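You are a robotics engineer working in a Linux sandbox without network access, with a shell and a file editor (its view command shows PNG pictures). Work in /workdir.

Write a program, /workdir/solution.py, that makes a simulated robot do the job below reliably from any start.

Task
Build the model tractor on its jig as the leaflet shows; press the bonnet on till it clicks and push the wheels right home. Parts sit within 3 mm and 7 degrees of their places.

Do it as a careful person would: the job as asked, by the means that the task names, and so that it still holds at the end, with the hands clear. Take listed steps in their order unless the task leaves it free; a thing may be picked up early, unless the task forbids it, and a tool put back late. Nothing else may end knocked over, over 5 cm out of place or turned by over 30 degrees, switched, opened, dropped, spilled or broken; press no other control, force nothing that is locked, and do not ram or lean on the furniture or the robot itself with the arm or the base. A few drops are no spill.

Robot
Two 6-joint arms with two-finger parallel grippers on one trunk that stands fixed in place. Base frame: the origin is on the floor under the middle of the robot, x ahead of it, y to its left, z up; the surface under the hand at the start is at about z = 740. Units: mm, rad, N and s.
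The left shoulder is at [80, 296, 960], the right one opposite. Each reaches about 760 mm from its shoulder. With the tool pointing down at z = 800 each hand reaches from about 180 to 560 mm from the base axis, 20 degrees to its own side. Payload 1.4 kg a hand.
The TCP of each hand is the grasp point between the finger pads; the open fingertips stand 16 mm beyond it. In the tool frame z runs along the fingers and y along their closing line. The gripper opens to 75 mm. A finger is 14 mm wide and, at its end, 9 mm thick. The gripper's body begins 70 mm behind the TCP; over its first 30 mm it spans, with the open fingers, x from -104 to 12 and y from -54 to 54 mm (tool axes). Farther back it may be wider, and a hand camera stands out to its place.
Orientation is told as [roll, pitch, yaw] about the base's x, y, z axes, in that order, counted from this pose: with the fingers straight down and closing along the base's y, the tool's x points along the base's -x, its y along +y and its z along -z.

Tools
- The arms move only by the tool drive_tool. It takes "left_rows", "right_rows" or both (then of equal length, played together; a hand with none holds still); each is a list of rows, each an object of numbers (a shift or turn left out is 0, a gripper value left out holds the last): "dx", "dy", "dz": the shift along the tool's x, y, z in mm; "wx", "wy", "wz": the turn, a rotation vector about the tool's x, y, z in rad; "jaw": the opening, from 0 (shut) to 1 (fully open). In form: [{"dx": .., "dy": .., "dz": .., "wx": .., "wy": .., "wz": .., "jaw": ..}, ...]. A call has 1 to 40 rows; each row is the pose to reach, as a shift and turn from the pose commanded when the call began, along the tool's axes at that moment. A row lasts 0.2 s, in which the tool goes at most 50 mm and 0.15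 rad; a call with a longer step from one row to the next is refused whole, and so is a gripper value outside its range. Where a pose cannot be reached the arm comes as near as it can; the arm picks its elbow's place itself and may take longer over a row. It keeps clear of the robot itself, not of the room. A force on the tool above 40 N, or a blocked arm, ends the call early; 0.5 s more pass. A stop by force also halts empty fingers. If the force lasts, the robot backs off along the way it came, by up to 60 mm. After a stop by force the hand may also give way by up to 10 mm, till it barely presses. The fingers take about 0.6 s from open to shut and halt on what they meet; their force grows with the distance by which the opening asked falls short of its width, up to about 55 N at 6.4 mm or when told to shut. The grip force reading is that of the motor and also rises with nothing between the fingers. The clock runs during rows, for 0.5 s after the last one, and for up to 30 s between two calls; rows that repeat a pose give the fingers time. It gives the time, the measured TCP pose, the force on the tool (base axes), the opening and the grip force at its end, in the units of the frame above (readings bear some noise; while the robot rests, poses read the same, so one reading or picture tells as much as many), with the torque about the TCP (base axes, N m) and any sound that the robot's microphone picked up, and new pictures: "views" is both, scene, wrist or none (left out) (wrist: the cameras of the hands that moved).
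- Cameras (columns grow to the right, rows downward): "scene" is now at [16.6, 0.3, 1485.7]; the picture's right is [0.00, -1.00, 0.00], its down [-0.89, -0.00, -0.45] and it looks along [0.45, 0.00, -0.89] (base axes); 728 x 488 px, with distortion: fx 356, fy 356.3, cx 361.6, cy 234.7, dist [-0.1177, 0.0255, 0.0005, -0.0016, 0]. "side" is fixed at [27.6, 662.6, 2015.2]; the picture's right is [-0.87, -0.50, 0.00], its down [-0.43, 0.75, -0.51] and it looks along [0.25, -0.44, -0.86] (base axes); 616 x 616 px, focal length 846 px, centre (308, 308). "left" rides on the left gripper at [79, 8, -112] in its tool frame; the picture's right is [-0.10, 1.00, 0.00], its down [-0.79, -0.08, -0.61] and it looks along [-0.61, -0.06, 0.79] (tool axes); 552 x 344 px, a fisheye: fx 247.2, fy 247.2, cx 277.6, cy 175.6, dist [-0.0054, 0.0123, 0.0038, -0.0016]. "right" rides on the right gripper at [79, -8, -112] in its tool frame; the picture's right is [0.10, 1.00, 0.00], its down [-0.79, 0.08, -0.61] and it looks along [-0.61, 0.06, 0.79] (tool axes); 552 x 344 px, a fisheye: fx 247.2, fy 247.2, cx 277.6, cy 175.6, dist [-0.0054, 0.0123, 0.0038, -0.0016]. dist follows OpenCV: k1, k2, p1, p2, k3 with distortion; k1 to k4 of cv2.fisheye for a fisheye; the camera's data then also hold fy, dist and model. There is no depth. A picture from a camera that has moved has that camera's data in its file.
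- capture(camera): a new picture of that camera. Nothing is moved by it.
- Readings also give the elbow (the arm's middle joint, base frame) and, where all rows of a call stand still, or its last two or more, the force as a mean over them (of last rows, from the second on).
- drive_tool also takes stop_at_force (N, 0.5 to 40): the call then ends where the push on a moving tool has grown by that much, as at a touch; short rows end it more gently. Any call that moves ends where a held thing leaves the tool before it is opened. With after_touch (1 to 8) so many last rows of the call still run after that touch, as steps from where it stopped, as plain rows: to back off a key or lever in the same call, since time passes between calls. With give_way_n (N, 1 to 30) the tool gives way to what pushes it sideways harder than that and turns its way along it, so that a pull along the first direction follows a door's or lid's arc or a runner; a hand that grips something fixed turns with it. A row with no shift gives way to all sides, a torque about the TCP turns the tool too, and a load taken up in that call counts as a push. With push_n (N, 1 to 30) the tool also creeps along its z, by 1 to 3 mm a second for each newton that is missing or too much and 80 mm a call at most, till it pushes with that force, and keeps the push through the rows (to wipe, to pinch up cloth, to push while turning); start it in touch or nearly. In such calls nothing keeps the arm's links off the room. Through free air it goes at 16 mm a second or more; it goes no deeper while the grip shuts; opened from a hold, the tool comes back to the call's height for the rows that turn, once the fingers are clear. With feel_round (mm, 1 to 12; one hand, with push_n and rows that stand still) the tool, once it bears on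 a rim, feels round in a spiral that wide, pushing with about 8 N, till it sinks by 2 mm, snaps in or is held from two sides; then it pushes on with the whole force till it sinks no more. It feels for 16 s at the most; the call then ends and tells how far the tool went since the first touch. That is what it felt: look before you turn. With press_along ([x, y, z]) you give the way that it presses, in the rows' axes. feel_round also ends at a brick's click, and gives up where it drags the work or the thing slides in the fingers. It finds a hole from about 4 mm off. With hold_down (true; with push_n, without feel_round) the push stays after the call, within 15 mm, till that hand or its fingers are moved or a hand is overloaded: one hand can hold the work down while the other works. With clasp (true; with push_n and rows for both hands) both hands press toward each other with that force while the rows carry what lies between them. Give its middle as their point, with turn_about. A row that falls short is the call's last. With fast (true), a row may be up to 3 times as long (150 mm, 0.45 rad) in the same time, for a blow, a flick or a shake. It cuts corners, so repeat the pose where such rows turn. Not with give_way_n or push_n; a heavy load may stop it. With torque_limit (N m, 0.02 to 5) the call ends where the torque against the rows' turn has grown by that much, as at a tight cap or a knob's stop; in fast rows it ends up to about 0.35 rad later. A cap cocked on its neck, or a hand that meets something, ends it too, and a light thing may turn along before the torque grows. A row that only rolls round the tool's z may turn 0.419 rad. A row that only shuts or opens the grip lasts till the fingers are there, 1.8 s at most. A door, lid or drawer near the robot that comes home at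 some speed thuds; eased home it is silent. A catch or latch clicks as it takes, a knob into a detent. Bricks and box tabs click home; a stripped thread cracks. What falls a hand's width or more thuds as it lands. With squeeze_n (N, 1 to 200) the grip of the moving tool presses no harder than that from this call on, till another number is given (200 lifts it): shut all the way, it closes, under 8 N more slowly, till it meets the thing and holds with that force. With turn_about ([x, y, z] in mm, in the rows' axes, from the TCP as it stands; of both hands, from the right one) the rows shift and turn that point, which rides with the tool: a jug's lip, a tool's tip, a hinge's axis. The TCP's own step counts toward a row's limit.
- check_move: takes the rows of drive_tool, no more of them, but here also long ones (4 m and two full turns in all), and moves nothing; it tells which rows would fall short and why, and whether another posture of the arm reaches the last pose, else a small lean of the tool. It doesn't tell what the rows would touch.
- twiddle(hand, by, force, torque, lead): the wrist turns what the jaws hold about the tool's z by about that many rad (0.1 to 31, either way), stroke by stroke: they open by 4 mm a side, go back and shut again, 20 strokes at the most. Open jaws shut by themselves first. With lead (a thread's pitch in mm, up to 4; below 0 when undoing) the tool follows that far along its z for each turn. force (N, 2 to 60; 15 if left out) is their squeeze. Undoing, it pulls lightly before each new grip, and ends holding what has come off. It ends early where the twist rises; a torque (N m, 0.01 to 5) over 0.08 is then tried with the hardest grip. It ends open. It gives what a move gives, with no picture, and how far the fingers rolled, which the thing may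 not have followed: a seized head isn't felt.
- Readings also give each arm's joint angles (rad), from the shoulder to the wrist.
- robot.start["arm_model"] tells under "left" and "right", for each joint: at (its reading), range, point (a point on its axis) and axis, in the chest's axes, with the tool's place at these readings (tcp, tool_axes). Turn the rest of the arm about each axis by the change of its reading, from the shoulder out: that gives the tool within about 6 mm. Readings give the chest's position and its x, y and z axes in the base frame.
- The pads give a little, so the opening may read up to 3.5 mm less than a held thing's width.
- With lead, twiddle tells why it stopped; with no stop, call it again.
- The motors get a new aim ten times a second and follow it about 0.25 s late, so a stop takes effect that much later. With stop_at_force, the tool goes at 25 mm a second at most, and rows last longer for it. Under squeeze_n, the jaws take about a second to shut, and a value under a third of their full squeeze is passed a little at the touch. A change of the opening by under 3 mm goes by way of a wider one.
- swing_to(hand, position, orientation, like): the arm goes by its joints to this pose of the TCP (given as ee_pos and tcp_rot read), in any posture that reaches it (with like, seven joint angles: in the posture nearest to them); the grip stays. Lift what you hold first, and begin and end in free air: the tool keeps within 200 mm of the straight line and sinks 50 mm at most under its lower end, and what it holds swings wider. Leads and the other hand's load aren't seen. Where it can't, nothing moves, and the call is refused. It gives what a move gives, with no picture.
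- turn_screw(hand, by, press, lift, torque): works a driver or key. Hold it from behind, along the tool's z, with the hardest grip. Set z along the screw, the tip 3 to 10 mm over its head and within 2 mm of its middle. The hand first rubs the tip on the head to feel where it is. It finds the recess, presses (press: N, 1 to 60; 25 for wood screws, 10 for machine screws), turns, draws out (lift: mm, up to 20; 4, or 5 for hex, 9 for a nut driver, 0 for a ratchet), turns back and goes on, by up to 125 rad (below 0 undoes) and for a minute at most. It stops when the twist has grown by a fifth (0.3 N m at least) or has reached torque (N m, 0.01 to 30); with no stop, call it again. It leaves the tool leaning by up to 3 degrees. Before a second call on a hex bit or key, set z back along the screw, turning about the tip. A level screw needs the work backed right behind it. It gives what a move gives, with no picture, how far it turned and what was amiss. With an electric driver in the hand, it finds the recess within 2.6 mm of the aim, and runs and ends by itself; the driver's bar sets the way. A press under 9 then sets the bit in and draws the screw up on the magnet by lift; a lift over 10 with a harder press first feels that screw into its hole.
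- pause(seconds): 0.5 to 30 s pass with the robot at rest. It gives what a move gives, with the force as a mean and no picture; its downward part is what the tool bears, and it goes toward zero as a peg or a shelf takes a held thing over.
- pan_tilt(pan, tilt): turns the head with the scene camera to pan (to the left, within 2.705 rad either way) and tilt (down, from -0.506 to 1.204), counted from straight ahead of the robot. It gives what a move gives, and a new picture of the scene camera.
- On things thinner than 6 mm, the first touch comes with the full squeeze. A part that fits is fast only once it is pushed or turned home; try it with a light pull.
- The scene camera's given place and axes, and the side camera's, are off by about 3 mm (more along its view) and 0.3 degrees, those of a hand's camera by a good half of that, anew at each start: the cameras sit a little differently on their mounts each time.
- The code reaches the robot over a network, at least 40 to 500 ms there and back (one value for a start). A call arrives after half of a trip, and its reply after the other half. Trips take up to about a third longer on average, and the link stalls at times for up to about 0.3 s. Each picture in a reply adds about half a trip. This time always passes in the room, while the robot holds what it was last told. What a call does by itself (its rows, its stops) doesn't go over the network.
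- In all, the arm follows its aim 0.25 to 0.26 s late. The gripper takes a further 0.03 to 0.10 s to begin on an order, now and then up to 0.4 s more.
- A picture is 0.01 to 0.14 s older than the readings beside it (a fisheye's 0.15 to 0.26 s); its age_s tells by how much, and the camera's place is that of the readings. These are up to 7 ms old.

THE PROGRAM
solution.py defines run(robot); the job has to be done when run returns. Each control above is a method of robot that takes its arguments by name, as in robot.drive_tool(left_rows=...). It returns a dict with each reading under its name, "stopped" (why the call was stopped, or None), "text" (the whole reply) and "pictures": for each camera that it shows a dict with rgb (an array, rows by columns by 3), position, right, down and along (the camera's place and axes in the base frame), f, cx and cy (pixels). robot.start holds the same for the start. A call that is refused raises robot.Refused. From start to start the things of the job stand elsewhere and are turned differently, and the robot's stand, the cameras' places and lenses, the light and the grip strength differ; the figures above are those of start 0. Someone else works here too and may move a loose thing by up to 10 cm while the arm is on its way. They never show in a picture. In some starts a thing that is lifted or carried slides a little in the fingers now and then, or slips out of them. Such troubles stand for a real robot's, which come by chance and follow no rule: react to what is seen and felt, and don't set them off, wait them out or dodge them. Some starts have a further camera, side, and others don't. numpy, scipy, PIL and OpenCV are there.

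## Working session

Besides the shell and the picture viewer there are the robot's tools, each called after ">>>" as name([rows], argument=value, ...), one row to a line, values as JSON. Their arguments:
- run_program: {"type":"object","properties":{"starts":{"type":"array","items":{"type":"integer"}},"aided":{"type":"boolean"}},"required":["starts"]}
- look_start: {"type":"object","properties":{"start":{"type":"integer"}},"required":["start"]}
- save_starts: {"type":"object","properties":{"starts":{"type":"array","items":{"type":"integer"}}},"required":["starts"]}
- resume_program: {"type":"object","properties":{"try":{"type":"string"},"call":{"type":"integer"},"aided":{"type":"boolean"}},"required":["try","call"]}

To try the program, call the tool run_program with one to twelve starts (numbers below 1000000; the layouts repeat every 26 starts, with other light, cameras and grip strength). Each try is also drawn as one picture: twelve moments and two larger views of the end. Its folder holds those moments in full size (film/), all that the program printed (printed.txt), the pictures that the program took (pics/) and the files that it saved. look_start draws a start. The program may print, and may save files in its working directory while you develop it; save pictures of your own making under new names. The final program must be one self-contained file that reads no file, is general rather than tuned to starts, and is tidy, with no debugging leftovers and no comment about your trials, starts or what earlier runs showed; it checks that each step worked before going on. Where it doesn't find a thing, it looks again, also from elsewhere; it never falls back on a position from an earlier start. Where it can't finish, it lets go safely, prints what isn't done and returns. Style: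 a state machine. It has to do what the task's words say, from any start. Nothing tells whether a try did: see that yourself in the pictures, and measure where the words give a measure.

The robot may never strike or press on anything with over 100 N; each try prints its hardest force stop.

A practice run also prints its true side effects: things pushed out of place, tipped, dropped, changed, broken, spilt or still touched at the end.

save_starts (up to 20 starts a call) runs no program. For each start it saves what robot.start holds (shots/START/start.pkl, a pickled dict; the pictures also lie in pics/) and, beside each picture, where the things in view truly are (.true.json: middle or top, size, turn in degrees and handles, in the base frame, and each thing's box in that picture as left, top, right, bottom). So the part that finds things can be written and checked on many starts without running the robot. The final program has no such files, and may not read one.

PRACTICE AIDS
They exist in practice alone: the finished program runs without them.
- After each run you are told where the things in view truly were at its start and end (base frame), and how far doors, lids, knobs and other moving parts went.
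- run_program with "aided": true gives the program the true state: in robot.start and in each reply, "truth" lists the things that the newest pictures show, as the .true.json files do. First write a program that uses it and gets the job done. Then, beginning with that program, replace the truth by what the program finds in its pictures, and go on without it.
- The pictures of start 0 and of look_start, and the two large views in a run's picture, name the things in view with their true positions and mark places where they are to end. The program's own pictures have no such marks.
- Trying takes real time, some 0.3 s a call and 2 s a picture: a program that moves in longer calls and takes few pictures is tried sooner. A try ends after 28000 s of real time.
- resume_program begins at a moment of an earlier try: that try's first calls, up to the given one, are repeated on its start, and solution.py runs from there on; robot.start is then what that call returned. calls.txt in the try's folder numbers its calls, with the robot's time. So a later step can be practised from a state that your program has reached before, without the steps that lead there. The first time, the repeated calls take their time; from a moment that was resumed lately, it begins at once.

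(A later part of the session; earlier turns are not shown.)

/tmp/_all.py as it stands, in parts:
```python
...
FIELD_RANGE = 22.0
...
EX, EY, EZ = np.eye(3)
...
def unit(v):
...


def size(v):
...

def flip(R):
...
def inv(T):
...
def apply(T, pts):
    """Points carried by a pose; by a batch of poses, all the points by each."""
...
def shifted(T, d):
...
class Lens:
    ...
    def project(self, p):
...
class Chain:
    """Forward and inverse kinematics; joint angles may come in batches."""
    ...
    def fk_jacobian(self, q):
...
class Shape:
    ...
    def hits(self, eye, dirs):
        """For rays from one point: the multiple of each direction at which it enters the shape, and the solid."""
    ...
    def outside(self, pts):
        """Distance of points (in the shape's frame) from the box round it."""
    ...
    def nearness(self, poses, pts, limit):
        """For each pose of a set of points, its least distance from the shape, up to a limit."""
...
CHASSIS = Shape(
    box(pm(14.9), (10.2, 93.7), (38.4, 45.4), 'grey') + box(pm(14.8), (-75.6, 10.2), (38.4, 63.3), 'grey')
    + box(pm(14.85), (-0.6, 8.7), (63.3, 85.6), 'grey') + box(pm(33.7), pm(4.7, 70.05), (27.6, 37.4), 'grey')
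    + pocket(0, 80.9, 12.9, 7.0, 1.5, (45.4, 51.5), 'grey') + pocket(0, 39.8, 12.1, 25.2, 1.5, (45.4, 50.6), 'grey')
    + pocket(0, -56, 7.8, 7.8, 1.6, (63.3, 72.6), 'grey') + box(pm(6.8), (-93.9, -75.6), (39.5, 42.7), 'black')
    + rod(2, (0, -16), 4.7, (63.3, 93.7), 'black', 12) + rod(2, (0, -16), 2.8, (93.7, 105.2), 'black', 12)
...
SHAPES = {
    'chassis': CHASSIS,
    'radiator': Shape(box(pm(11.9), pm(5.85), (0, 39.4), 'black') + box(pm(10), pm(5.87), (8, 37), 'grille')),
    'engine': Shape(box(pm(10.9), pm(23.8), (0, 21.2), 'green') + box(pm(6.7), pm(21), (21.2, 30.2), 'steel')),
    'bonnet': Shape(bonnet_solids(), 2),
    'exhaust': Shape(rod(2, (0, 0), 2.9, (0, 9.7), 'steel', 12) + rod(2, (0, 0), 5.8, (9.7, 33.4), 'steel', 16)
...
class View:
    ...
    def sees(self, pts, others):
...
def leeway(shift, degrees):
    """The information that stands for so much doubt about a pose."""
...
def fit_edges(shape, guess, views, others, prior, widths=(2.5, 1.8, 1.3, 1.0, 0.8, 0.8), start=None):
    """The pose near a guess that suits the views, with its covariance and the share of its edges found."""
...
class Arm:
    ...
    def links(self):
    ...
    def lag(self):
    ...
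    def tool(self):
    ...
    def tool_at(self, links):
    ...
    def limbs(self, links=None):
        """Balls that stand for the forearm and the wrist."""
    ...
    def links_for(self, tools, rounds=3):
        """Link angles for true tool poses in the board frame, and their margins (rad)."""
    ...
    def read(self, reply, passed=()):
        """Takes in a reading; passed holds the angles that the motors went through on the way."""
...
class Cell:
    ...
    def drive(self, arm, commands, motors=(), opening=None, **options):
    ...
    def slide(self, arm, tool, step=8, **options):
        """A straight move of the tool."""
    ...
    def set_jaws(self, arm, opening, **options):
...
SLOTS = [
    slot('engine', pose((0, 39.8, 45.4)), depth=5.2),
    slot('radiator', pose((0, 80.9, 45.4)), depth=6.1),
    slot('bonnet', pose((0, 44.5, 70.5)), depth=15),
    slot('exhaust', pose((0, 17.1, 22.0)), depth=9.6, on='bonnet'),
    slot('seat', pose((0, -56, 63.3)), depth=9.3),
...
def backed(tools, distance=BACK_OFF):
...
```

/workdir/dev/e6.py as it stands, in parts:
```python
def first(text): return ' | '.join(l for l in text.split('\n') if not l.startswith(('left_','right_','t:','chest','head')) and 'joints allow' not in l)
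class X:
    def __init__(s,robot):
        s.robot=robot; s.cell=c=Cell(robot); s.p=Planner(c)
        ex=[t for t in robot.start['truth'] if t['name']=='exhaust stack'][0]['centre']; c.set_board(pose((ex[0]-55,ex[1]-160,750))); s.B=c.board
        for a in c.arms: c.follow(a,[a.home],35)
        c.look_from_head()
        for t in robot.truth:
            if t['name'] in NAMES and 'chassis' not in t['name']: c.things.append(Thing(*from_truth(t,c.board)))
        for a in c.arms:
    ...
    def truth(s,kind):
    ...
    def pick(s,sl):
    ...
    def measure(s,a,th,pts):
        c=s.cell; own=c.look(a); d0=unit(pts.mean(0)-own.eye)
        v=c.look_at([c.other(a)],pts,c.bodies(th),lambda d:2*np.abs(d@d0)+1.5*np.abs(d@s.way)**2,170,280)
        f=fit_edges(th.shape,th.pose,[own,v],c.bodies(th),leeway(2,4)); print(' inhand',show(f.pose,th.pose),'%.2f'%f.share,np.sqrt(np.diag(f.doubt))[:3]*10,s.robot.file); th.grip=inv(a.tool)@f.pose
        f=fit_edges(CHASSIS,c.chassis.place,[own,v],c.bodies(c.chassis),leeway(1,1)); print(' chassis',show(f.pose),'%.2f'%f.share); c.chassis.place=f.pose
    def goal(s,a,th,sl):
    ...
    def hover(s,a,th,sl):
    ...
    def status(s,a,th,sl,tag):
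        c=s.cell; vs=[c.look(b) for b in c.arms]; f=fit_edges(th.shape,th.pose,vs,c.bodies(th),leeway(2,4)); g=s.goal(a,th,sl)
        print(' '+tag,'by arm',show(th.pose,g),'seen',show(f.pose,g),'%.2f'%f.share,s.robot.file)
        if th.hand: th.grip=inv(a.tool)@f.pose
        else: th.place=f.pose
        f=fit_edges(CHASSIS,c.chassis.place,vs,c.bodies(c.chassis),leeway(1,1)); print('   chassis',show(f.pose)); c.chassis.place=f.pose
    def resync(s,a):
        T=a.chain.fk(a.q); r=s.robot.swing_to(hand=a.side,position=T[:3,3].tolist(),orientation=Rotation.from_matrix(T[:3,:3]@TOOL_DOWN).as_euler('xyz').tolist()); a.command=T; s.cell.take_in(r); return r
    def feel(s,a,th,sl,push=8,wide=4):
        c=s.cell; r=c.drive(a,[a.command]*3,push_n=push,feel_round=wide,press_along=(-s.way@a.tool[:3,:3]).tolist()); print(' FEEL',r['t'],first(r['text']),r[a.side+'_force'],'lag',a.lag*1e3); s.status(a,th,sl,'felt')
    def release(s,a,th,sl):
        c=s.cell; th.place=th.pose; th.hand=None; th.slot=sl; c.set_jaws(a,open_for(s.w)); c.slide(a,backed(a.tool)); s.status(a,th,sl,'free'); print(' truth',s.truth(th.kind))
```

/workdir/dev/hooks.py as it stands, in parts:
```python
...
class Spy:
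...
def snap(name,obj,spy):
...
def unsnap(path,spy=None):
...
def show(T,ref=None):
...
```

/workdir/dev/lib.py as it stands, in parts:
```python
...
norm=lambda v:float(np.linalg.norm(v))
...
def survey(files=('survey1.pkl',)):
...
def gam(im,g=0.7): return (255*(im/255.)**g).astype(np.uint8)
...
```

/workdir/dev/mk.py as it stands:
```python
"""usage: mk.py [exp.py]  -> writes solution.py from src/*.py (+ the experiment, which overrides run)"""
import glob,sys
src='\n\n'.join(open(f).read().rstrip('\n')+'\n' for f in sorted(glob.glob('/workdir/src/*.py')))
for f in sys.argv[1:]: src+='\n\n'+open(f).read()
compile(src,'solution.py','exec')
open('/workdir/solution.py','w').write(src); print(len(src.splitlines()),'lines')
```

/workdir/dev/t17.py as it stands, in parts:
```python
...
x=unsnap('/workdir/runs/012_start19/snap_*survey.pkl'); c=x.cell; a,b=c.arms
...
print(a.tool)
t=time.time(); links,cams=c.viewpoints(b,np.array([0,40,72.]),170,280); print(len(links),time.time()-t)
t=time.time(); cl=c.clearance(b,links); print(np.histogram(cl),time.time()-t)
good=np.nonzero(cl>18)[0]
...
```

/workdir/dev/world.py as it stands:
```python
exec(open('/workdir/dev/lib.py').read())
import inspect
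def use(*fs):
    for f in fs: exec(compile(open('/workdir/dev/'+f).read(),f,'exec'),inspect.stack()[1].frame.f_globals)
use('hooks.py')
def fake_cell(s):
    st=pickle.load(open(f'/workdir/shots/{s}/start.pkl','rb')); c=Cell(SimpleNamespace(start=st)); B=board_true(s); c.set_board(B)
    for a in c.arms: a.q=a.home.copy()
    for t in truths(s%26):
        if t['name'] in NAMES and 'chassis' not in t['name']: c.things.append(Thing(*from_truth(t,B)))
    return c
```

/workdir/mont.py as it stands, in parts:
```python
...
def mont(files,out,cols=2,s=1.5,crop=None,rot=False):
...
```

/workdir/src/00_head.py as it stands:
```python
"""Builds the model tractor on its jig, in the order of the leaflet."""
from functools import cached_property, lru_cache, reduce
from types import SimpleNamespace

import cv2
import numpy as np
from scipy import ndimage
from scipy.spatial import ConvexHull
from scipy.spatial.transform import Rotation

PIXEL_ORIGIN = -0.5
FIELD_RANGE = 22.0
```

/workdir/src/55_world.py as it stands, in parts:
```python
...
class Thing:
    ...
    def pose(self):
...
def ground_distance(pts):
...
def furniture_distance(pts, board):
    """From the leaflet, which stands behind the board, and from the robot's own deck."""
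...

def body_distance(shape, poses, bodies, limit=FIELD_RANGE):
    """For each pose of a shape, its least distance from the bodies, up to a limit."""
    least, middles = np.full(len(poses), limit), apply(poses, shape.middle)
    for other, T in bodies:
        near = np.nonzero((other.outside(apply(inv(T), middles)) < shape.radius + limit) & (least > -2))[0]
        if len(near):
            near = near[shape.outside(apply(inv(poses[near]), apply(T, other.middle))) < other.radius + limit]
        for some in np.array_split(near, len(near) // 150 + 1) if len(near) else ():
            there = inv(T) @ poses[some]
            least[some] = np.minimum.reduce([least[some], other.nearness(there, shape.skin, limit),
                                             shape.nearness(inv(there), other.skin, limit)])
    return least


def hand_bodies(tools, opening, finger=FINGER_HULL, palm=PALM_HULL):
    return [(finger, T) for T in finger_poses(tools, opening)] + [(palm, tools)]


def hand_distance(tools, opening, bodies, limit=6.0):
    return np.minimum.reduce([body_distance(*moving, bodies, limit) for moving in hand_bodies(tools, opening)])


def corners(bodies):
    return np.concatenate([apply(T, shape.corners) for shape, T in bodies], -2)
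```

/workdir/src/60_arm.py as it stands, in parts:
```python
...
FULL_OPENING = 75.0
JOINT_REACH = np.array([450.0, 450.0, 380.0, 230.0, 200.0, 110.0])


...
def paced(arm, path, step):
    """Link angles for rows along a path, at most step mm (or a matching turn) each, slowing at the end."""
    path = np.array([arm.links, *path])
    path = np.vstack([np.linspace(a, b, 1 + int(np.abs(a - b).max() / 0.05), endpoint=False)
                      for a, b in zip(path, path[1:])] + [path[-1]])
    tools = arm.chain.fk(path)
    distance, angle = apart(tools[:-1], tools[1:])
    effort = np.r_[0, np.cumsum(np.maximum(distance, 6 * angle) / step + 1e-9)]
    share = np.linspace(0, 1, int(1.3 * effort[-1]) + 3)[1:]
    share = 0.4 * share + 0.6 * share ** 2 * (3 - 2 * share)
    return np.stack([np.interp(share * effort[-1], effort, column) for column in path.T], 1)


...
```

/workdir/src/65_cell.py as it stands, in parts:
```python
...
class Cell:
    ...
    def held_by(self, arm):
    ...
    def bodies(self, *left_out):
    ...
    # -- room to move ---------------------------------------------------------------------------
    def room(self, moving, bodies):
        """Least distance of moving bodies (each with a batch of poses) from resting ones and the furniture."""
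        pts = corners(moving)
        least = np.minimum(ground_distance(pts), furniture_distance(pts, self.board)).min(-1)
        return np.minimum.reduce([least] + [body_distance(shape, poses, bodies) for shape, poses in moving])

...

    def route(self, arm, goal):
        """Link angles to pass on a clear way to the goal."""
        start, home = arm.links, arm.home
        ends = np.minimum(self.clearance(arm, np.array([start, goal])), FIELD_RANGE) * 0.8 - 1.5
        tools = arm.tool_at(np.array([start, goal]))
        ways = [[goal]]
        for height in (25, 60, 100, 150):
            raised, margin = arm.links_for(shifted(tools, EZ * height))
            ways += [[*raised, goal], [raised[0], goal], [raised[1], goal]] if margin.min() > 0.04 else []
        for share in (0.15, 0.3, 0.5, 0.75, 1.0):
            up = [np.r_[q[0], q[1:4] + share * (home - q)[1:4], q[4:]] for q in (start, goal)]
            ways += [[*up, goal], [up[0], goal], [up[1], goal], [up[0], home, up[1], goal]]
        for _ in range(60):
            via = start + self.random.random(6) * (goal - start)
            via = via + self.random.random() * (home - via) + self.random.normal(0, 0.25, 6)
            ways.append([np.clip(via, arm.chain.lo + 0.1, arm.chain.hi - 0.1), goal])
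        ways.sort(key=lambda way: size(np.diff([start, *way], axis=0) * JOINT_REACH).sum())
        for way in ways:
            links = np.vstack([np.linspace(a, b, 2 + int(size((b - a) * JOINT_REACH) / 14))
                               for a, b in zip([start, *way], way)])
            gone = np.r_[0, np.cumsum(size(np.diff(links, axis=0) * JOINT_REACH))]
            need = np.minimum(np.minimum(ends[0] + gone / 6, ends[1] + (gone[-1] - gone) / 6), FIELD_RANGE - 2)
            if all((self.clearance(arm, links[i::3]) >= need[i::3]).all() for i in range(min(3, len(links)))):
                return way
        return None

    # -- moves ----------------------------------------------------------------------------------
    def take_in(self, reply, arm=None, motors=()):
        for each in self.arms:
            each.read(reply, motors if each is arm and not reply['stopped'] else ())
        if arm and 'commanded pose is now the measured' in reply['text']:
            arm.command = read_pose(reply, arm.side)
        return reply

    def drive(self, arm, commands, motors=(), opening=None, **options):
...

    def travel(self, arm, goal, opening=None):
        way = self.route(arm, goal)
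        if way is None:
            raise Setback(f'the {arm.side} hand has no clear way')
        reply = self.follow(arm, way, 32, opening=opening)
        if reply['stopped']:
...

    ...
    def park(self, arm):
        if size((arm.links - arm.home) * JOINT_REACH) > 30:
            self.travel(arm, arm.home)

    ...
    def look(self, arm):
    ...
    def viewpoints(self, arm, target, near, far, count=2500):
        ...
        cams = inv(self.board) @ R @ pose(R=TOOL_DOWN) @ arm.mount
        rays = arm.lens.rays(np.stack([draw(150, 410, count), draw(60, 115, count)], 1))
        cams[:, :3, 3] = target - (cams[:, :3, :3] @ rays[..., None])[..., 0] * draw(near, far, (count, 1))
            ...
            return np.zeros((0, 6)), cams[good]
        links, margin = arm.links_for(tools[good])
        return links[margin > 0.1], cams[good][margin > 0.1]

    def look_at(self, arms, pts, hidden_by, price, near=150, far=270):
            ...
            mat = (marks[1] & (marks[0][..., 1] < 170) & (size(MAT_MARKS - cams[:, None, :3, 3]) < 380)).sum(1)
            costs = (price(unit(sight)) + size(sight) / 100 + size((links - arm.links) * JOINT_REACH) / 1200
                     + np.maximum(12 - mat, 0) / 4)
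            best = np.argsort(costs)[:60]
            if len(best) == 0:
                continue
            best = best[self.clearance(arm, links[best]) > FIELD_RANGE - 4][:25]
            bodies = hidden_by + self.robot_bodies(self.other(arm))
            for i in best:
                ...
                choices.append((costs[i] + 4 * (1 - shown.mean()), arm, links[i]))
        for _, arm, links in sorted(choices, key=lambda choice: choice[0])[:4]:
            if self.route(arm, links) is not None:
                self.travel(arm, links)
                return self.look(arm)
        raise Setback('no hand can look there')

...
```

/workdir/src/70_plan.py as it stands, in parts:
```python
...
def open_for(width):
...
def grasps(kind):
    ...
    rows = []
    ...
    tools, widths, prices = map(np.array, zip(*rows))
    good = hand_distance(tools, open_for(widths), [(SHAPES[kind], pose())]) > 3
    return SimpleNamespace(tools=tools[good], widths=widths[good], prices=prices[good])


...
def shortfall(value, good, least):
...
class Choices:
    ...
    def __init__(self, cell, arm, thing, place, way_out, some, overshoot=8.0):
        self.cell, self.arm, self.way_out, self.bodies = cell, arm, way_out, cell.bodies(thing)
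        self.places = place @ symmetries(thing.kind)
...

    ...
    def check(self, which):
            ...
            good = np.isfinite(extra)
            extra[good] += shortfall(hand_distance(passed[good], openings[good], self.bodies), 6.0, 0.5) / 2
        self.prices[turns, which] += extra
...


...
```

```bash
cd /workdir && python3 - <<'E'
p='/workdir/src/55_world.py'; s=open(p).read()
i=s.index("def body_distance"); j=s.index("def hand_bodies")
s=s[:i]+'''class Obstacles:
    """Bodies at rest, to be kept clear of."""

    def __init__(self, bodies):
        self.shapes = [shape for shape, _ in bodies]
        self.inverses = inv(np.array([T for _, T in bodies]))
        self.middles = np.array([apply(T, shape.middle) for shape, T in bodies])
        self.lo, self.hi, self.radii = (np.array([getattr(shape, key) for shape in self.shapes])[:, None]
                                        for key in ('lo', 'hi', 'radius'))

    def distance(self, moving, limit=FIELD_RANGE, rough=False):
        """The least distance, up to a limit, for each pose of the moving bodies; rough: of corners only."""
        least = np.full(len(moving[0][1]), limit)
        for shape, poses in moving:
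            middles = apply(self.inverses, apply(poses, shape.middle))
            near = size(np.maximum(np.maximum(self.lo - middles, middles - self.hi), 0)) < shape.radius + limit
            if near.any():
                near &= shape.outside(apply(inv(poses), self.middles)).T < self.radii + limit
            for i in np.nonzero(near.any(1))[0]:
                other, close = self.shapes[i], np.nonzero(near[i] & (least > -2))[0]
                ours, theirs = (shape.corners, other.corners) if rough else (shape.skin, other.skin)
                for first in range(0, len(close), 200):
                    some = close[first:first + 200]
                    there = self.inverses[i] @ poses[some]
                    least[some] = np.minimum.reduce([least[some], other.nearness(there, ours, limit),
                                                     shape.nearness(inv(there), theirs, limit)])
        return least


'''+s[j:]
i=s.index("def hand_distance"); j=s.index("def corners")
s=s[:i]+s[j:]
open(p,'w').write(s)
p='/workdir/src/65_cell.py'; s=open(p).read()
i=s.index("    def room(self"); j=s.index("    def route(self")
s=s[:i]+'''    def obstacles(self, arm):
        other = self.other(arm)
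        return Obstacles(self.bodies(self.held_by(arm)) + hand_bodies(other.tool, other.opening) + other.limbs())

    def clearance(self, arm, links, obstacles, rough=False):
        tools, held = arm.tool_at(links), self.held_by(arm)
        moving = hand_bodies(tools, arm.opening) + arm.limbs(links) + ([(held.shape, tools @ held.grip)] if held else [])
        pts = corners(moving)
        return np.minimum(np.minimum(ground_distance(pts), furniture_distance(pts, self.board)).min(-1),
                          obstacles.distance(moving, rough=rough))

'''+s[j:]
s=s.replace("""        start, home = arm.links, arm.home
        ends = np.minimum(self.clearance(arm, np.array([start, goal])), FIELD_RANGE) * 0.8 - 1.5
""","""        start, home, obstacles = arm.links, arm.home, self.obstacles(arm)
        ends = self.clearance(arm, np.array([start, goal]), obstacles) * 0.8 - 1.5
""")
s=s.replace("if all((self.clearance(arm, links[i::3]) >= need[i::3]).all() for i in range(min(3, len(links)))):","if all((self.clearance(arm, links[::k], obstacles, k > 1) >= need[::k]).all() for k in (2, 1)):")
s=s.replace("""            best = np.argsort(costs)[:60]
            if len(best) == 0:
                continue
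            best = best[self.clearance(arm, links[best]) > FIELD_RANGE - 4][:25]
""","""            best, obstacles = np.argsort(costs), self.obstacles(arm)
            for rough, kept in ((True, 40), (False, 25)):
                best = best[self.clearance(arm, links[best], obstacles, rough) > 18][:kept] if len(best) else best
""")
s=s.replace("""        for _, arm, links in sorted(choices, key=lambda choice: choice[0])[:4]:
            if self.route(arm, links) is not None:
                self.travel(arm, links)
                return self.look(arm)
""","""        for _, arm, links in sorted(choices, key=lambda choice: choice[0])[:8]:
            way = self.route(arm, links)
            if way:
                self.travel(arm, links, way=way)
                return self.look(arm)
""")
s=s.replace("""    def travel(self, arm, goal, opening=None):
        way = self.route(arm, goal)
""","""    def travel(self, arm, goal, opening=None, way=None):
        way = way or self.route(arm, goal)
""")
s=s.replace("""        links, margin = arm.links_for(tools[good])
""","""        links, margin = arm.links_for(tools[good], 1)
""")
open(p,'w').write(s)
p='/workdir/src/70_plan.py'; s=open(p).read()
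s=s.replace("good = hand_distance(tools, open_for(widths), [(SHAPES[kind], pose())]) > 3","good = Obstacles([(SHAPES[kind], pose())]).distance(hand_bodies(tools, open_for(widths)), 6.0) > 3")
s=s.replace("self.cell, self.arm, self.way_out, self.bodies = cell, arm, way_out, cell.bodies(thing)","self.cell, self.arm, self.way_out, self.obstacles = cell, arm, way_out, Obstacles(cell.bodies(thing))")
s=s.replace("shortfall(hand_distance(passed[good], openings[good], self.bodies), 6.0, 0.5) / 2","shortfall(self.obstacles.distance(hand_bodies(passed[good], openings[good]), 6.0), 6.0, 0.5) / 2")
open(p,'w').write(s)
E
cd dev; sed -i 's/cl=c.clearance(b,links)/cl=c.clearance(b,links,c.obstacles(b),True)/; /b.links\[None\]/d' t17.py; python3 t17.py
```

```text
[[ 0.   1.   0.  -1.4]
 [ 1.  -0.  -0.2 41.8]
 [-0.2  0.  -1.  88.7]
 [ 0.   0.   0.   1. ]]
1580 0.04384303092956543
(array([  1,   0,   6,   5,  49, 288, 491, 520, 116, 104]), array([-64.7, -56. , -47.3, -38.7, -30. , -21.3, -12.7,  -4. ,   4.7,  13.3,  22. ])) 1.6300358772277832
True 0.8158166408538818
False 1.708812952041626
False 0.8420448303222656
True 0.0625460147857666
False 1.287748098373413
```

```bash
cd /workdir/dev && cat >> t17.py <<'E'
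tools=b.tool_at(links); 
for name,mv in (('hand',hand_bodies(tools,75.)),('limbs',b.limbs(links))):
    pts=corners(mv); print(name,np.percentile(ground_distance(pts).min(-1),[10,50,90]),np.percentile(furniture_distance(pts,c.board).min(-1),[10,50,90]))
    for n2,bs in (('things',c.bodies()),('hand',hand_bodies(a.tool,20.)),('limbs',a.limbs())):
        t=time.time(); print('  ',n2,np.percentile(Obstacles(bs).distance(mv,rough=True),[10,50,90]),time.time()-t)
print(a.links,[T[:3,3] for _,T in a.limbs()])
print(links[good[:5]],b.links)
E
python3 t17.py | tail -n +12
```

```text
hand [ 45.5 107.3 157.5] [ 22.3  98.1 160.4]
   things [ 6.1 22.  22. ] 0.07733440399169922
   hand [-16.   -3.3  22. ] 0.0693507194519043
   limbs [-18.4  10.3  22. ] 0.05191683769226074
limbs [166.7 254.5 315.9] [ 62.7 147.8 205.9]
   things [22. 22. 22.] 0.032388925552368164
   hand [22. 22. 22.] 0.017040729522705078
   limbs [-15.8  22.   22. ] 0.05772590637207031
[ 0.7  0.9  1.   1.1  1.5 -0.9] [array([-188.7,  195.7,  369.1]), array([-142.3,  153.9,  359.9]), array([-96. , 112.1, 350.7]), array([-49.7,  70.4, 341.5]), array([ -3.4,  28.6, 332.4]), array([ 30.5,  -1.9, 261.8])]
[[ 0.9 -0.2  2.7 -0.4  1.6 -0.5]
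 [ 1.3  1.   1.2  1.3  2.3 -0.9]
 [ 0.8 -0.1  2.7 -0.4  1.3 -0.3]
 [ 0.2  0.2  2.1  0.4  0.7 -1.2]
 [ 0.9  0.1  2.7 -0.4  2.2  1.9]] [-0.8  0.1  1.7  1.4  1.6 -0. ]
```

```bash
cd /workdir && python3 - <<'E'
p='/workdir/src/65_cell.py'; s=open(p).read()
i=s.index("    def route(self"); j=s.index("    # -- moves")
s=s[:i]+'''    def vias(self, arm, ends):
        """Postures above and behind the ends of a move, toward home, and some at random."""
        tools = arm.tool_at(ends)
        near, margin = arm.links_for(np.concatenate([shifted(tools, EZ * d) for d in (25, 60, 110)]
                                                    + [backed(tools, d) for d in (30, 80, 150)]), 1)
        folded = [ends + share * (arm.home - ends) * (0, 1, 1, 1, 0, 0) for share in (0.15, 0.3, 0.6, 1.0)]
        drawn = ends[0] + self.random.random((30, 6)) * (ends[1] - ends[0])
        drawn += self.random.random((30, 1)) * (arm.home - drawn) + self.random.normal(0, 0.2, (30, 6))
        return np.clip(np.vstack([near[margin > 0.04], *folded, arm.home, drawn]), arm.chain.lo + 0.04, arm.chain.hi - 0.04)

    def route(self, arm, goal):
        """Link angles to pass on a clear way to the goal, or None."""
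        ends, obstacles = np.array([arm.links, goal]), self.obstacles(arm)
        room = self.clearance(arm, ends, obstacles) * 0.8 - 1.5

        def clear(links, rough):
            need = np.minimum((room + effort(links[:, None] - ends) / 6).min(1), FIELD_RANGE - 2)
            return self.clearance(arm, links, obstacles, rough) >= need

        @lru_cache(None)
        def passable(a, b):
            links = np.linspace(nodes[a], nodes[b], 2 + int(lengths[a, b] / 14))
            return clear(links[1::2], True).all() and clear(links, False).all()

        vias = self.vias(arm, ends)
        nodes = np.vstack([ends, vias[clear(vias, True)]])
        lengths = effort(nodes[:, None] - nodes) + 20
        for _ in range(70):
            onward, path = shortest_path(lengths, indices=1, return_predecessors=True)[1], [0]
            if onward[0] < 0:
                break
            while path[-1] != 1:
                path.append(onward[path[-1]])
            blocked = next((edge for edge in zip(path, path[1:]) if not passable(*sorted(edge))), None)
            if blocked is None:
                return list(nodes[path[1:]])
            lengths[blocked] = lengths[blocked[::-1]] = np.inf
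        return None

'''+s[j:]
s=s.replace("size((arm.links - arm.home) * JOINT_REACH)","effort(arm.links - arm.home)").replace("size((links - arm.links) * JOINT_REACH)","effort(links - arm.links)")
s=s.replace("draw(150, 410, count), draw(60, 115, count)","draw(100, 455, count), draw(50, 120, count)")
open(p,'w').write(s)
p='/workdir/src/60_arm.py'; s=open(p).read()
s=s.replace("""JOINT_REACH = np.array([450.0, 450.0, 380.0, 230.0, 200.0, 110.0])
""","""

def effort(change):
    \"\"\"About how far (mm) the hand sweeps in a change of the joint angles.\"\"\"
    return size(change * (450, 450, 380, 230, 200, 110))
""").replace("effort = np.r_[0, np.cumsum","gone = np.r_[0, np.cumsum").replace("int(1.3 * effort[-1])","int(1.3 * gone[-1])").replace("np.interp(share * effort[-1], effort, column)","np.interp(share * gone[-1], gone, column)")
open(p,'w').write(s)
p='/workdir/src/00_head.py'; s=open(p).read()
s=s.replace("from scipy.spatial import","from scipy.sparse.csgraph import shortest_path\nfrom scipy.spatial import")
open(p,'w').write(s)
E
sed -i 's/170,280)/170,330)/' dev/e6.py; cd dev; head -10 t17.py > t.py; python3 t.py | tail -5; cd ..; cat > dev/x.py <<'E'
def run(robot):
    robot=Spy(robot); x=unsnap('/workdir/runs/012_start19/snap_*survey.pkl',robot)
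    sl=SLOTS[0]; a,th=x.pick(sl); x.hover(a,th,sl); snap('hover',(x,a,th),robot); x.feel(a,th,sl); snap('felt',(x,a,th),robot)
    print(x.truth('engine')); r=x.resync(a); print(r['text'][:150],first(r['text'])); x.release(a,th,sl); snap('done',x,robot)
E
python3 dev/mk.py dev/hooks.py dev/e6.py dev/x.py
```

```text
False 0.9727129936218262
False 0.7013859748840332
True 0.2801380157470703
False 1.2886698246002197
True 0.7106218338012695
1505 lines
```

>>> resume_program(try="012_start19", call=33, aided=true)

```text
start 19: the program ran to its end; ended at 187 s after 23 calls; force stops 0; side effects: none; picture: runs/013_start19/film.png
truly, at the start (base frame, mm): engine block middle [299.0, 189.0, 765.0], turned 159.0 degrees; radiator middle [333.0, 20.0, 770.0], turned -16.0 degrees; exhaust stack middle [475.0, 110.0, 776.0], turned -90.0 degrees; steering wheel middle [513.0, 190.0, 756.0], turned 12.0 degrees; tractor seat middle [266.0, -11.0, 759.0], turned 146.0 degrees; mudguard middle [499.0, -222.0, 759.0], turned -155.0 degrees; big rear wheel middle [340.0, -240.0, 791.0], turned -90.0 degrees; small front wheel middle [555.0, -185.0, 774.0], turned -90.0 degrees; mudguard middle [539.0, 3.0, 759.0], turned -166.0 degrees; big rear wheel middle [440.0, -300.0, 791.0], turned -90.0 degrees; small front wheel middle [555.0, -280.0, 774.0], turned -90.0 degrees; bonnet middle [405.0, 156.0, 766.0], turned -90.0 degrees; tractor chassis middle [420.0, -50.0, 816.0], turned -90.0 degrees; tractor kit board middle [455.0, -50.0, 769.0], turned -90.0 degrees
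truly, at the end (base frame, mm): engine block middle [420.0, -11.0, 811.0], turned 90.0 degrees; radiator middle [333.0, 20.0, 770.0], turned -16.0 degrees; exhaust stack middle [475.0, 110.0, 776.0], turned -90.0 degrees; steering wheel middle [513.0, 190.0, 756.0], turned 12.0 degrees; tractor seat middle [266.0, -11.0, 759.0], turned 146.0 degrees; mudguard middle [499.0, -222.0, 759.0], turned -155.0 degrees; big rear wheel middle [340.0, -240.0, 791.0], turned -90.0 degrees; small front wheel middle [555.0, -185.0, 774.0], turned -90.0 degrees; mudguard middle [539.0, 3.0, 759.0], turned -166.0 degrees; big rear wheel middle [440.0, -300.0, 791.0], turned -90.0 degrees; small front wheel middle [555.0, -280.0, 774.0], turned -90.0 degrees; bonnet middle [405.0, 156.0, 766.0], turned -90.0 degrees; tractor chassis middle [420.0, -50.0, 816.0], turned -90.0 degrees; tractor kit board middle [455.0, -50.0, 769.0], turned -90.0 degrees; tractor leaflet middle [769.0, -53.0, 873.0], turned -94.0 degrees
PICK engine left price 0.2 w 21.8 fingers [ 0.2 -0.1 -1. ]
 refit (0.2 0.1 0.2|-0.9 -1.1 -0.1) 0.65
 at (2.1 0.8 0.5|0.0 0.3 -0.2)
 width 20.3 56.9 
 lifted 20.3 
 fit price [0.1]
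 inhand (0.4 1.6 -0.1|0.8 -5.1 1.7) 0.70 [2.1 2.4 1.4] pics/059_right.png
 chassis (0.1 -0.1 0.1|0.1 -0.0 0.0) 0.78
 hover by arm (-1.7 0.8 9.8|-0.3 -0.2 0.2) seen (-1.4 -1.2 9.8|-1.1 2.1 -0.6) 0.68 pics/062_right.png
   chassis (0.2 -0.1 0.1|0.1 -0.0 -0.1)
 FEEL 178.5 the left tool went since the first touch: [2.1, -0.1, -2.1] [0.2, 1.4, 9.4] lag [ -9.4  -3.1   5.7   6.1 -10.6 -18.2]
 felt by arm (0.7 -0.6 4.0|-0.8 2.7 0.0) seen (1.2 -0.3 4.3|0.1 1.8 0.6) 0.72 pics/066_right.png
   chassis (-0.2 -0.4 0.1|-0.1 0.3 -0.7)
[(array([ 1., 39., 64.]), 89.0, 5)]
t: 181.2
left_ee_pos: [424.0, -4.8, 821.0]
left_tcp_rot: [-0.11, -0.15, -1.583]
left_force: [7.3, -6.8, 3.6]
left_moment: [0.09, -0.07, 0.0]
left_grip 
 free by arm (3.3 -0.5 5.8|0.2 1.2 1.4) seen (1.8 1.0 6.1|-1.9 -1.1 3.4) 0.60 pics/072_right.png
   chassis (0.5 -0.4 0.1|0.1 0.0 0.1)
 truth [(array([ 0., 39., 61.]), 90.0, 0)]
```

```bash
cd /workdir/dev && cat >> world.py <<'E'
def closeup(v,target,span,bodies=(),others=(),px=440,g=0.7,text=''):
    z=np.asarray(target,float)-v.eye; dist=norm(z); z=unit(z); x=unit(np.cross(z,EZ if z[2]>-0.97 else EX)); R=np.stack([x,np.cross(z,x),z],1); f=px*dist/span; q=(np.arange(px)-px/2+0.5)/f
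    uv=v.lens.project(np.stack([*np.meshgrid(q,q),np.ones((px,px))],-1)@R.T@v.cam[:3,:3]).astype(np.float32)
    im=gam(cv2.remap(v.rgb,uv,None,cv2.INTER_LANCZOS4)[:,:,::-1].copy(),g)
    for k,(sh,T) in enumerate(bodies):
        E=sh.edges; eye=apply(inv(T),v.eye); d=E.p-eye; a,b=(E.n1*unit(d)).sum(1),(E.n2*unit(d)).sum(1)
        i=np.nonzero((a*b<0)|(E.sharp&(np.maximum(a,b)<-0.12)))[0]; i=i[v.sees(apply(T,E.p[i]),[o for o in others if o[0] is not sh])]; i=i[sh.hits(eye,unit(d[i]))[0]>size(d[i])-0.8]
        cc=(apply(T,E.p[i])-v.eye)@R
        for p in cc[:,:2]/cc[:,2:]*f+px/2-0.5: cv2.circle(im,(int(p[0]*8),int(p[1]*8)),7,[(0,255,0),(255,0,255),(0,255,255),(255,128,0)][k%4],-1,cv2.LINE_AA,3)
    cv2.putText(im,text or '%.0f'%dist,(5,15),0,0.45,(0,255,255)); return im
def out(ims,cols=3,f='a'): mont(ims,f'/workdir/v/{f}.png',cols,1)
E
cat > t18.py <<'E'
exec(open('/workdir/dev/world.py').read()); use('e6.py')
x,a,th=unsnap('/workdir/runs/013_start19/snap_*hover.pkl'); c=x.cell
vs=c.views[-4:]; ims=[]
for pair in (vs[:2],vs[2:]):
    T=pair[0].cam@inv(a.mount)@th.grip; f=fit_edges(th.shape,T,pair,c.bodies(th),leeway(2,4),(2.5,2,2,1.5,1.5,1,1,1,.8,.8,.8)); print(show(inv(pair[0].cam@inv(a.mount))@f.pose,th.grip),show(f.pose),f.share)
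    ims+=[closeup(v,apply(f.pose,(0,0,10)),90,[(th.shape,f.pose),(CHASSIS,c.chassis.place)],c.bodies(th)+[(th.shape,f.pose)]) for v in pair]+[closeup(pair[1],apply(f.pose,(0,0,10)),90)]
out(ims)
E
python3 t18.py
```

```text
(0.6 -1.0 -0.2|0.5 -1.3 0.5) (1.3 38.6 68.5|0.4 -4.8 1.5) 0.6993873820872027
(-0.1 0.3 0.2|1.1 -0.0 -0.5) (-1.3 38.7 55.6|0.1 2.0 -1.0) 0.6831256593043643
```

View /workdir/v/a.png

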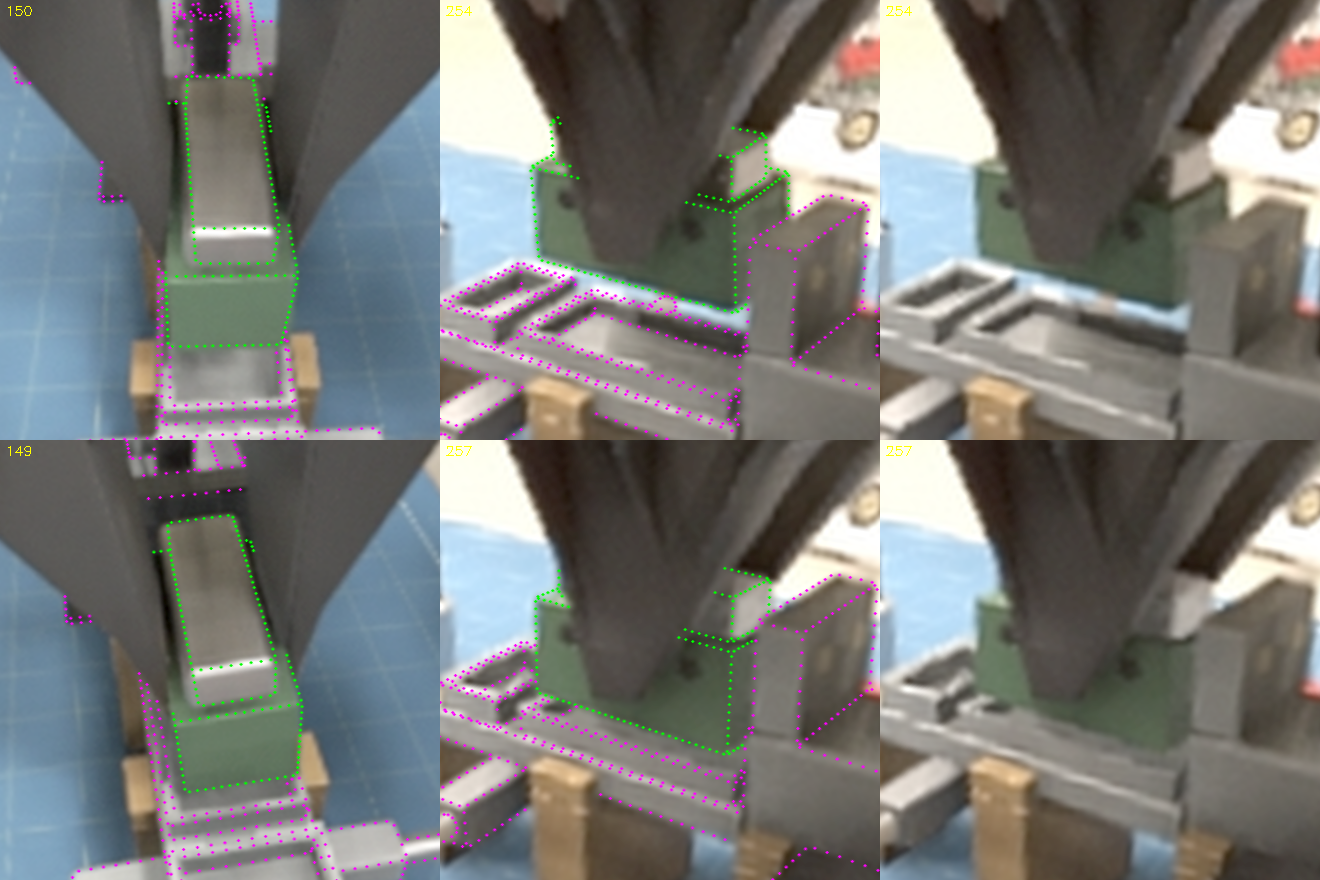

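```bash
cd /workdir/dev && cat > t19.py <<'E'
from lib import *
np.set_printoptions(precision=2, suppress=True, linewidth=200)
for name,s,side in (('011_start1',1,'left'),('009_start1',1,'left'),('009_start1',1,'right'),('009_start2',2,'left'),('009_start2',2,'right')):
    L=[r for r in pickle.load(open(f'/workdir/runs/{name}/log.pkl','rb')) if r.get('side','left')==side]; st=pickle.load(open(f'/workdir/shots/{s}/start.pkl','rb')); c=Chain(st,side)
    q=np.array([r['q'] for r in L]); lag=np.array([r['qc']-r['q'] for r in L]); w=np.array([np.r_[np.array(r.get('f',r.get('force')))/1000,r.get('m',r.get('moment'))] for r in L])
    J=c.fk_jacobian(q)[1]; tau=-np.einsum('nij,ni->nj',J,w)
    o=[]
    for j in range(6):
        A=np.stack([lag[:,j],np.ones(len(q))],1); k=np.linalg.lstsq(A,tau[:,j],rcond=None)[0]; o.append('K%.1f b%.1f sd%.1f'%(k[0],k[1]/k[0]*1e3,(tau[:,j]-A@k).std()/k[0]*1e3))
    print(name,side,' | '.join(o))
E
python3 t19.py
```

```text
011_start1 left K42.4 b-0.3 sd5.7 | K0.9 b-262.0 sd787.3 | K103.6 b2.4 sd6.3 | K-37.4 b5.2 sd-21.6 | K-2.7 b-24.4 sd-50.1 | K6.4 b0.4 sd12.2
009_start1 left K41.9 b1.5 sd7.5 | K-1.9 b-177.8 sd-436.1 | K95.2 b0.6 sd10.4 | K-49.1 b4.7 sd-21.9 | K-1.0 b28.2 sd-123.2 | K4.5 b-7.1 sd41.1
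009_start1 right K52.3 b0.7 sd8.4 | K-3.5 b-101.4 sd-257.8 | K97.1 b1.2 sd11.2 | K-60.7 b1.5 sd-20.1 | K-2.1 b11.0 sd-66.3 | K6.9 b-11.0 sd31.0
009_start2 left K52.0 b0.7 sd8.0 | K-7.2 b-46.7 sd-106.5 | K112.3 b1.8 sd7.6 | K-45.9 b-6.4 sd-28.4 | K1.1 b-30.8 sd126.3 | K4.8 b-8.5 sd44.8
009_start2 right K52.7 b-2.5 sd6.8 | K-8.4 b-32.3 sd-97.0 | K106.1 b1.9 sd9.9 | K-80.6 b1.1 sd-15.7 | K-2.8 b3.8 sd-35.9 | K8.1 b1.4 sd29.4
```

```bash
cd /workdir/dev && cat > t19.py <<'E'
from lib import *
np.set_printoptions(precision=2, suppress=True, linewidth=200)
for name,s,side in (('011_start1',1,'left'),('009_start1',1,'left'),('009_start2',2,'right')):
    L=[r for r in pickle.load(open(f'/workdir/runs/{name}/log.pkl','rb')) if r.get('side','left')==side]; st=pickle.load(open(f'/workdir/shots/{s}/start.pkl','rb')); c=Chain(st,side)
    q=np.array([r['q'] for r in L]); lag=np.array([r['qc']-r['q'] for r in L]); w=np.array([np.r_[np.array(r.get('f',r.get('force'))),r.get('m',r.get('moment'))] for r in L])
    J=c.fk_jacobian(q)[1]; J[:,:3]/=1000; A=-np.linalg.inv(flip(J))*lag[:,None]
    for sl in (slice(0,3),slice(3,6)):
        M=A[:,sl].reshape(-1,6); y=w[:,sl].ravel(); k=np.linalg.lstsq(M,y,rcond=None)[0]; print(name,side,k,'res',(y-M@k).reshape(-1,3).std(0),'of',w[:,sl].std(0))
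    tau=-np.einsum('nij,ni->nj',J,w); print(np.linalg.lstsq(lag,tau,rcond=None)[0].T.round(0))
E
python3 t19.py
```

```text
011_start1 left [41.03 38.25 39.87  1.88 -7.55  9.05] res [1.05 0.72 0.64] of [3.7  1.88 1.75]
011_start1 left [-1.48  0.29  0.43  2.61  3.81  4.24] res [0.03 0.03 0.03] of [0.04 0.07 0.04]
[[ 42.   3.  -3.   2.  -4.   5.]
 [-12.   9.  58.   4.  12.   3.]
 [-27. -29. 103.  10.  23.   9.]
 [-16. -31.  58.   9.  14.   6.]
 [-18.  -2.   1.  -1.   6.  -4.]
 [  6.   2.  -4.  -1.  -1.   5.]]
009_start1 left [37.94 36.21 28.73  3.07 -5.61  8.22] res [1.59 1.23 0.85] of [4.21 3.02 1.75]
009_start1 left [-2.34 -0.2  -0.02  2.72  4.94  4.11] res [0.03 0.04 0.02] of [0.05 0.06 0.05]
[[ 55.  -1.  -0.  -0.  -8.   1.]
 [  5.   5.  58.  -1.  -2.  -3.]
 [ -4. -32.  90.  -2.  -2. -14.]
 [ -8. -34.  59.   2.  -2.  -8.]
 [-16.   0.   2.   1.   6.  -3.]
 [-10.   4.  -6.  -1.   7.   7.]]
009_start2 right [45.86 35.67 21.52 12.2  -4.4   7.05] res [1.7  1.49 0.81] of [4.78 3.87 1.64]
009_start2 right [ 4.41  0.03 -0.28  2.55  4.81  4.24] res [0.03 0.03 0.03] of [0.05 0.05 0.06]
[[ 28.   0.  21.  14.   9.   2.]
 [ 17.   2.  52.  -8.  -7.   1.]
 [ 15. -35.  75. -11.   1.  -8.]
 [  7. -38.  51.  -2.   3.  -7.]
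 [-11.  -0.  -3.  -4.   2.  -2.]
 [  3.   6.  -9.  -2.  -4.   4.]]
```

```bash
cd /workdir && python3 - <<'E'
p='/workdir/dev/e6.py'; s=open(p).read()
s=s.replace("f=fit_edges(th.shape,th.pose,[own,v],c.bodies(th),leeway(2,4))","f=fit_edges(th.shape,th.pose,[own,v],c.bodies(th),held_prior(a))")
s=s.replace("f=fit_edges(th.shape,th.pose,vs,c.bodies(th),leeway(2,4))","f=fit_edges(th.shape,th.pose,vs,c.bodies(th),held_prior(a) if th.hand else leeway(2,4))")
s=s.replace("class X:","""def held_prior(a):
    R=np.kron(np.eye(2),a.tool[:3,:3]); return R@leeway((2,0.6,2),(0.25,3,0.25))@R.T
class X:""")
s=s[:s.index("    def resync")]+'''    def resync(s,a):
        r=s.cell.drive(a,[shifted(a.command,s.way*10)],stop_at_force=0.5); print(' resync',r['stopped'],first(r['text']),r[a.side+'_force'])
    def feel(s,a,th,sl,push=8,wide=4):
        c=s.cell; t0=s.robot.last.get('t',0); r=c.drive(a,[a.command]*3,push_n=push,feel_round=wide,press_along=(-s.way@a.tool[:3,:3]).tolist()); print(' FEEL',r['t'],first(r['text']),r[a.side+'_force'],show(th.pose,s.goal(a,th,sl)))
        r=c.drive(a,[a.command]*2); print(' then',r[a.side+'_force']); s.status(a,th,sl,'felt')
    def release(s,a,th,sl):
        c=s.cell; th.place=s.goal(a,th,sl); th.hand=None; th.slot=sl; c.set_jaws(a,open_for(s.w)); s.resync(a); c.slide(a,backed(a.tool)); s.status(a,th,sl,'free'); print(' truth',s.truth(th.kind))
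'''
open(p,'w').write(s)
E
cat > dev/x.py <<'E'
def run(robot):
    robot=Spy(robot); x=unsnap('/workdir/runs/012_start19/snap_*survey.pkl',robot)
    for sl in SLOTS[:3]:
        a,th=x.pick(sl); x.hover(a,th,sl); snap('hover',(x,a,th),robot); x.feel(a,th,sl); snap('felt',(x,a,th),robot)
        if sl.kind=='bonnet': break
        x.release(a,th,sl); snap('done',x,robot)
E
python3 dev/mk.py dev/hooks.py dev/e6.py dev/x.py
```

```text
1510 lines
```

>>> resume_program(try="012_start19", call=33, aided=true)

```text
start 19: the program crashed; ended at 186 s after 23 calls; force stops 0; side effects: none; picture: runs/014_start19/film.png
truly, at the start (base frame, mm): engine block middle [299.0, 189.0, 765.0], turned 159.0 degrees; radiator middle [333.0, 20.0, 770.0], turned -16.0 degrees; exhaust stack middle [475.0, 110.0, 776.0], turned -90.0 degrees; steering wheel middle [513.0, 190.0, 756.0], turned 12.0 degrees; tractor seat middle [266.0, -11.0, 759.0], turned 146.0 degrees; mudguard middle [499.0, -222.0, 759.0], turned -155.0 degrees; big rear wheel middle [340.0, -240.0, 791.0], turned -90.0 degrees; small front wheel middle [555.0, -185.0, 774.0], turned -90.0 degrees; mudguard middle [539.0, 3.0, 759.0], turned -166.0 degrees; big rear wheel middle [440.0, -300.0, 791.0], turned -90.0 degrees; small front wheel middle [555.0, -280.0, 774.0], turned -90.0 degrees; bonnet middle [405.0, 156.0, 766.0], turned -90.0 degrees; tractor chassis middle [420.0, -50.0, 816.0], turned -90.0 degrees; tractor kit board middle [455.0, -50.0, 769.0], turned -90.0 degrees
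truly, at the end (base frame, mm): engine block middle [421.0, -13.0, 814.0], turned 89.0 degrees; radiator middle [333.0, 20.0, 770.0], turned -16.0 degrees; exhaust stack middle [475.0, 110.0, 776.0], turned -90.0 degrees; steering wheel middle [513.0, 190.0, 756.0], turned 12.0 degrees; tractor seat middle [266.0, -11.0, 759.0], turned 146.0 degrees; mudguard middle [499.0, -222.0, 759.0], turned -155.0 degrees; big rear wheel middle [340.0, -240.0, 791.0], turned -90.0 degrees; small front wheel middle [555.0, -185.0, 774.0], turned -90.0 degrees; mudguard middle [539.0, 3.0, 759.0], turned -166.0 degrees; big rear wheel middle [440.0, -300.0, 791.0], turned -90.0 degrees; small front wheel middle [555.0, -280.0, 774.0], turned -90.0 degrees; bonnet middle [405.0, 156.0, 766.0], turned -90.0 degrees; tractor chassis middle [420.0, -50.0, 816.0], turned -90.0 degrees; tractor kit board middle [455.0, -50.0, 769.0], turned -90.0 degrees; tractor leaflet middle [769.0, -53.0, 873.0], turned -94.0 degrees
PICK engine left price 0.2 w 21.8 fingers [ 0.2 -0.1 -1. ]
 refit (0.0 0.1 0.2|-0.9 -1.1 -0.3) 0.64
 at (1.2 0.1 0.4|0.1 0.1 -0.1)
 width 20.3 56.9 
 lifted 20.3 
 fit price [0.1]
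 inhand (-1.6 1.0 0.1|2.2 -0.2 0.1) 0.49 [1.3 2.4 1.7] pics/060_right.png
 chassis (0.2 0.3 0.3|0.3 -0.0 0.0) 0.76
 hover by arm (-1.6 -1.6 17.3|-0.6 -0.3 -0.2) seen (-0.1 -2.6 13.6|-1.5 -0.4 -0.4) 0.70 pics/063_right.png
   chassis (0.2 0.3 0.1|0.3 -0.1 0.0)
 FEEL 176.7 the left tool went since the first touch: [1.2, -1.0, -2.5] [4.5, -4.9, 9.8] (4.4 -6.1 10.3|-8.1 -5.0 -0.9)
 then [3.9, -4.0, 10.0]
 felt by arm (2.7 -6.3 11.4|-8.7 -4.9 -0.9) seen (3.1 -6.6 11.4|-9.1 -5.0 -0.9) 0.70 pics/068_right.png
   chassis (0.7 0.0 0.3|0.2 -0.1 0.2)
 resync stopped in row 1 (left hand): the force on the tool changed by as much as was asked; the commanded pose now lies on the row's line, as far along as the tool got stopped in row 1 (left hand): the force on the tool changed by as much as was asked; the commanded pose now lies on the row's line, as far along as the tool got [-0.8, 0.0, 2.0]
 free by arm (0.0 0.0 0.0|0.0 0.0 0.0) seen (-1.4 -2.9 2.1|-4.3 3.9 -0.8) 0.69 pics/073_right.png
   chassis (0.3 0.1 0.2|0.3 -0.2 -0.3)
 truth [(array([ 1., 37., 64.]), 89.0, 8)]
Traceback (most recent call last):
  File "solution.py", line 1508, in run
    a,th=x.pick(sl); x.hover(a,th,sl); snap('hover',(x,a,th),robot); x.feel(a,th,sl); snap('felt',(x,a,th),robot)
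         ~~~~~~^^^^
  File "solution.py", line 1466, in pick
    _,a,th,i,th.place=best; G=g.tools[i]; w=g.widths[i]; c.park(c.other(a))
                                                         ~~~~~~^^^^^^^^^^^^
  File "solution.py", line 1168, in park
    self.travel(arm, arm.home)
    ~~~~~~~~~~~^^^^^^^^^^^^^^^
  File "solution.py", line 1151, in travel
    raise Setback(f'the {arm.side} hand has no clear way')
<run_path>.Setback: the right hand has no clear way
```

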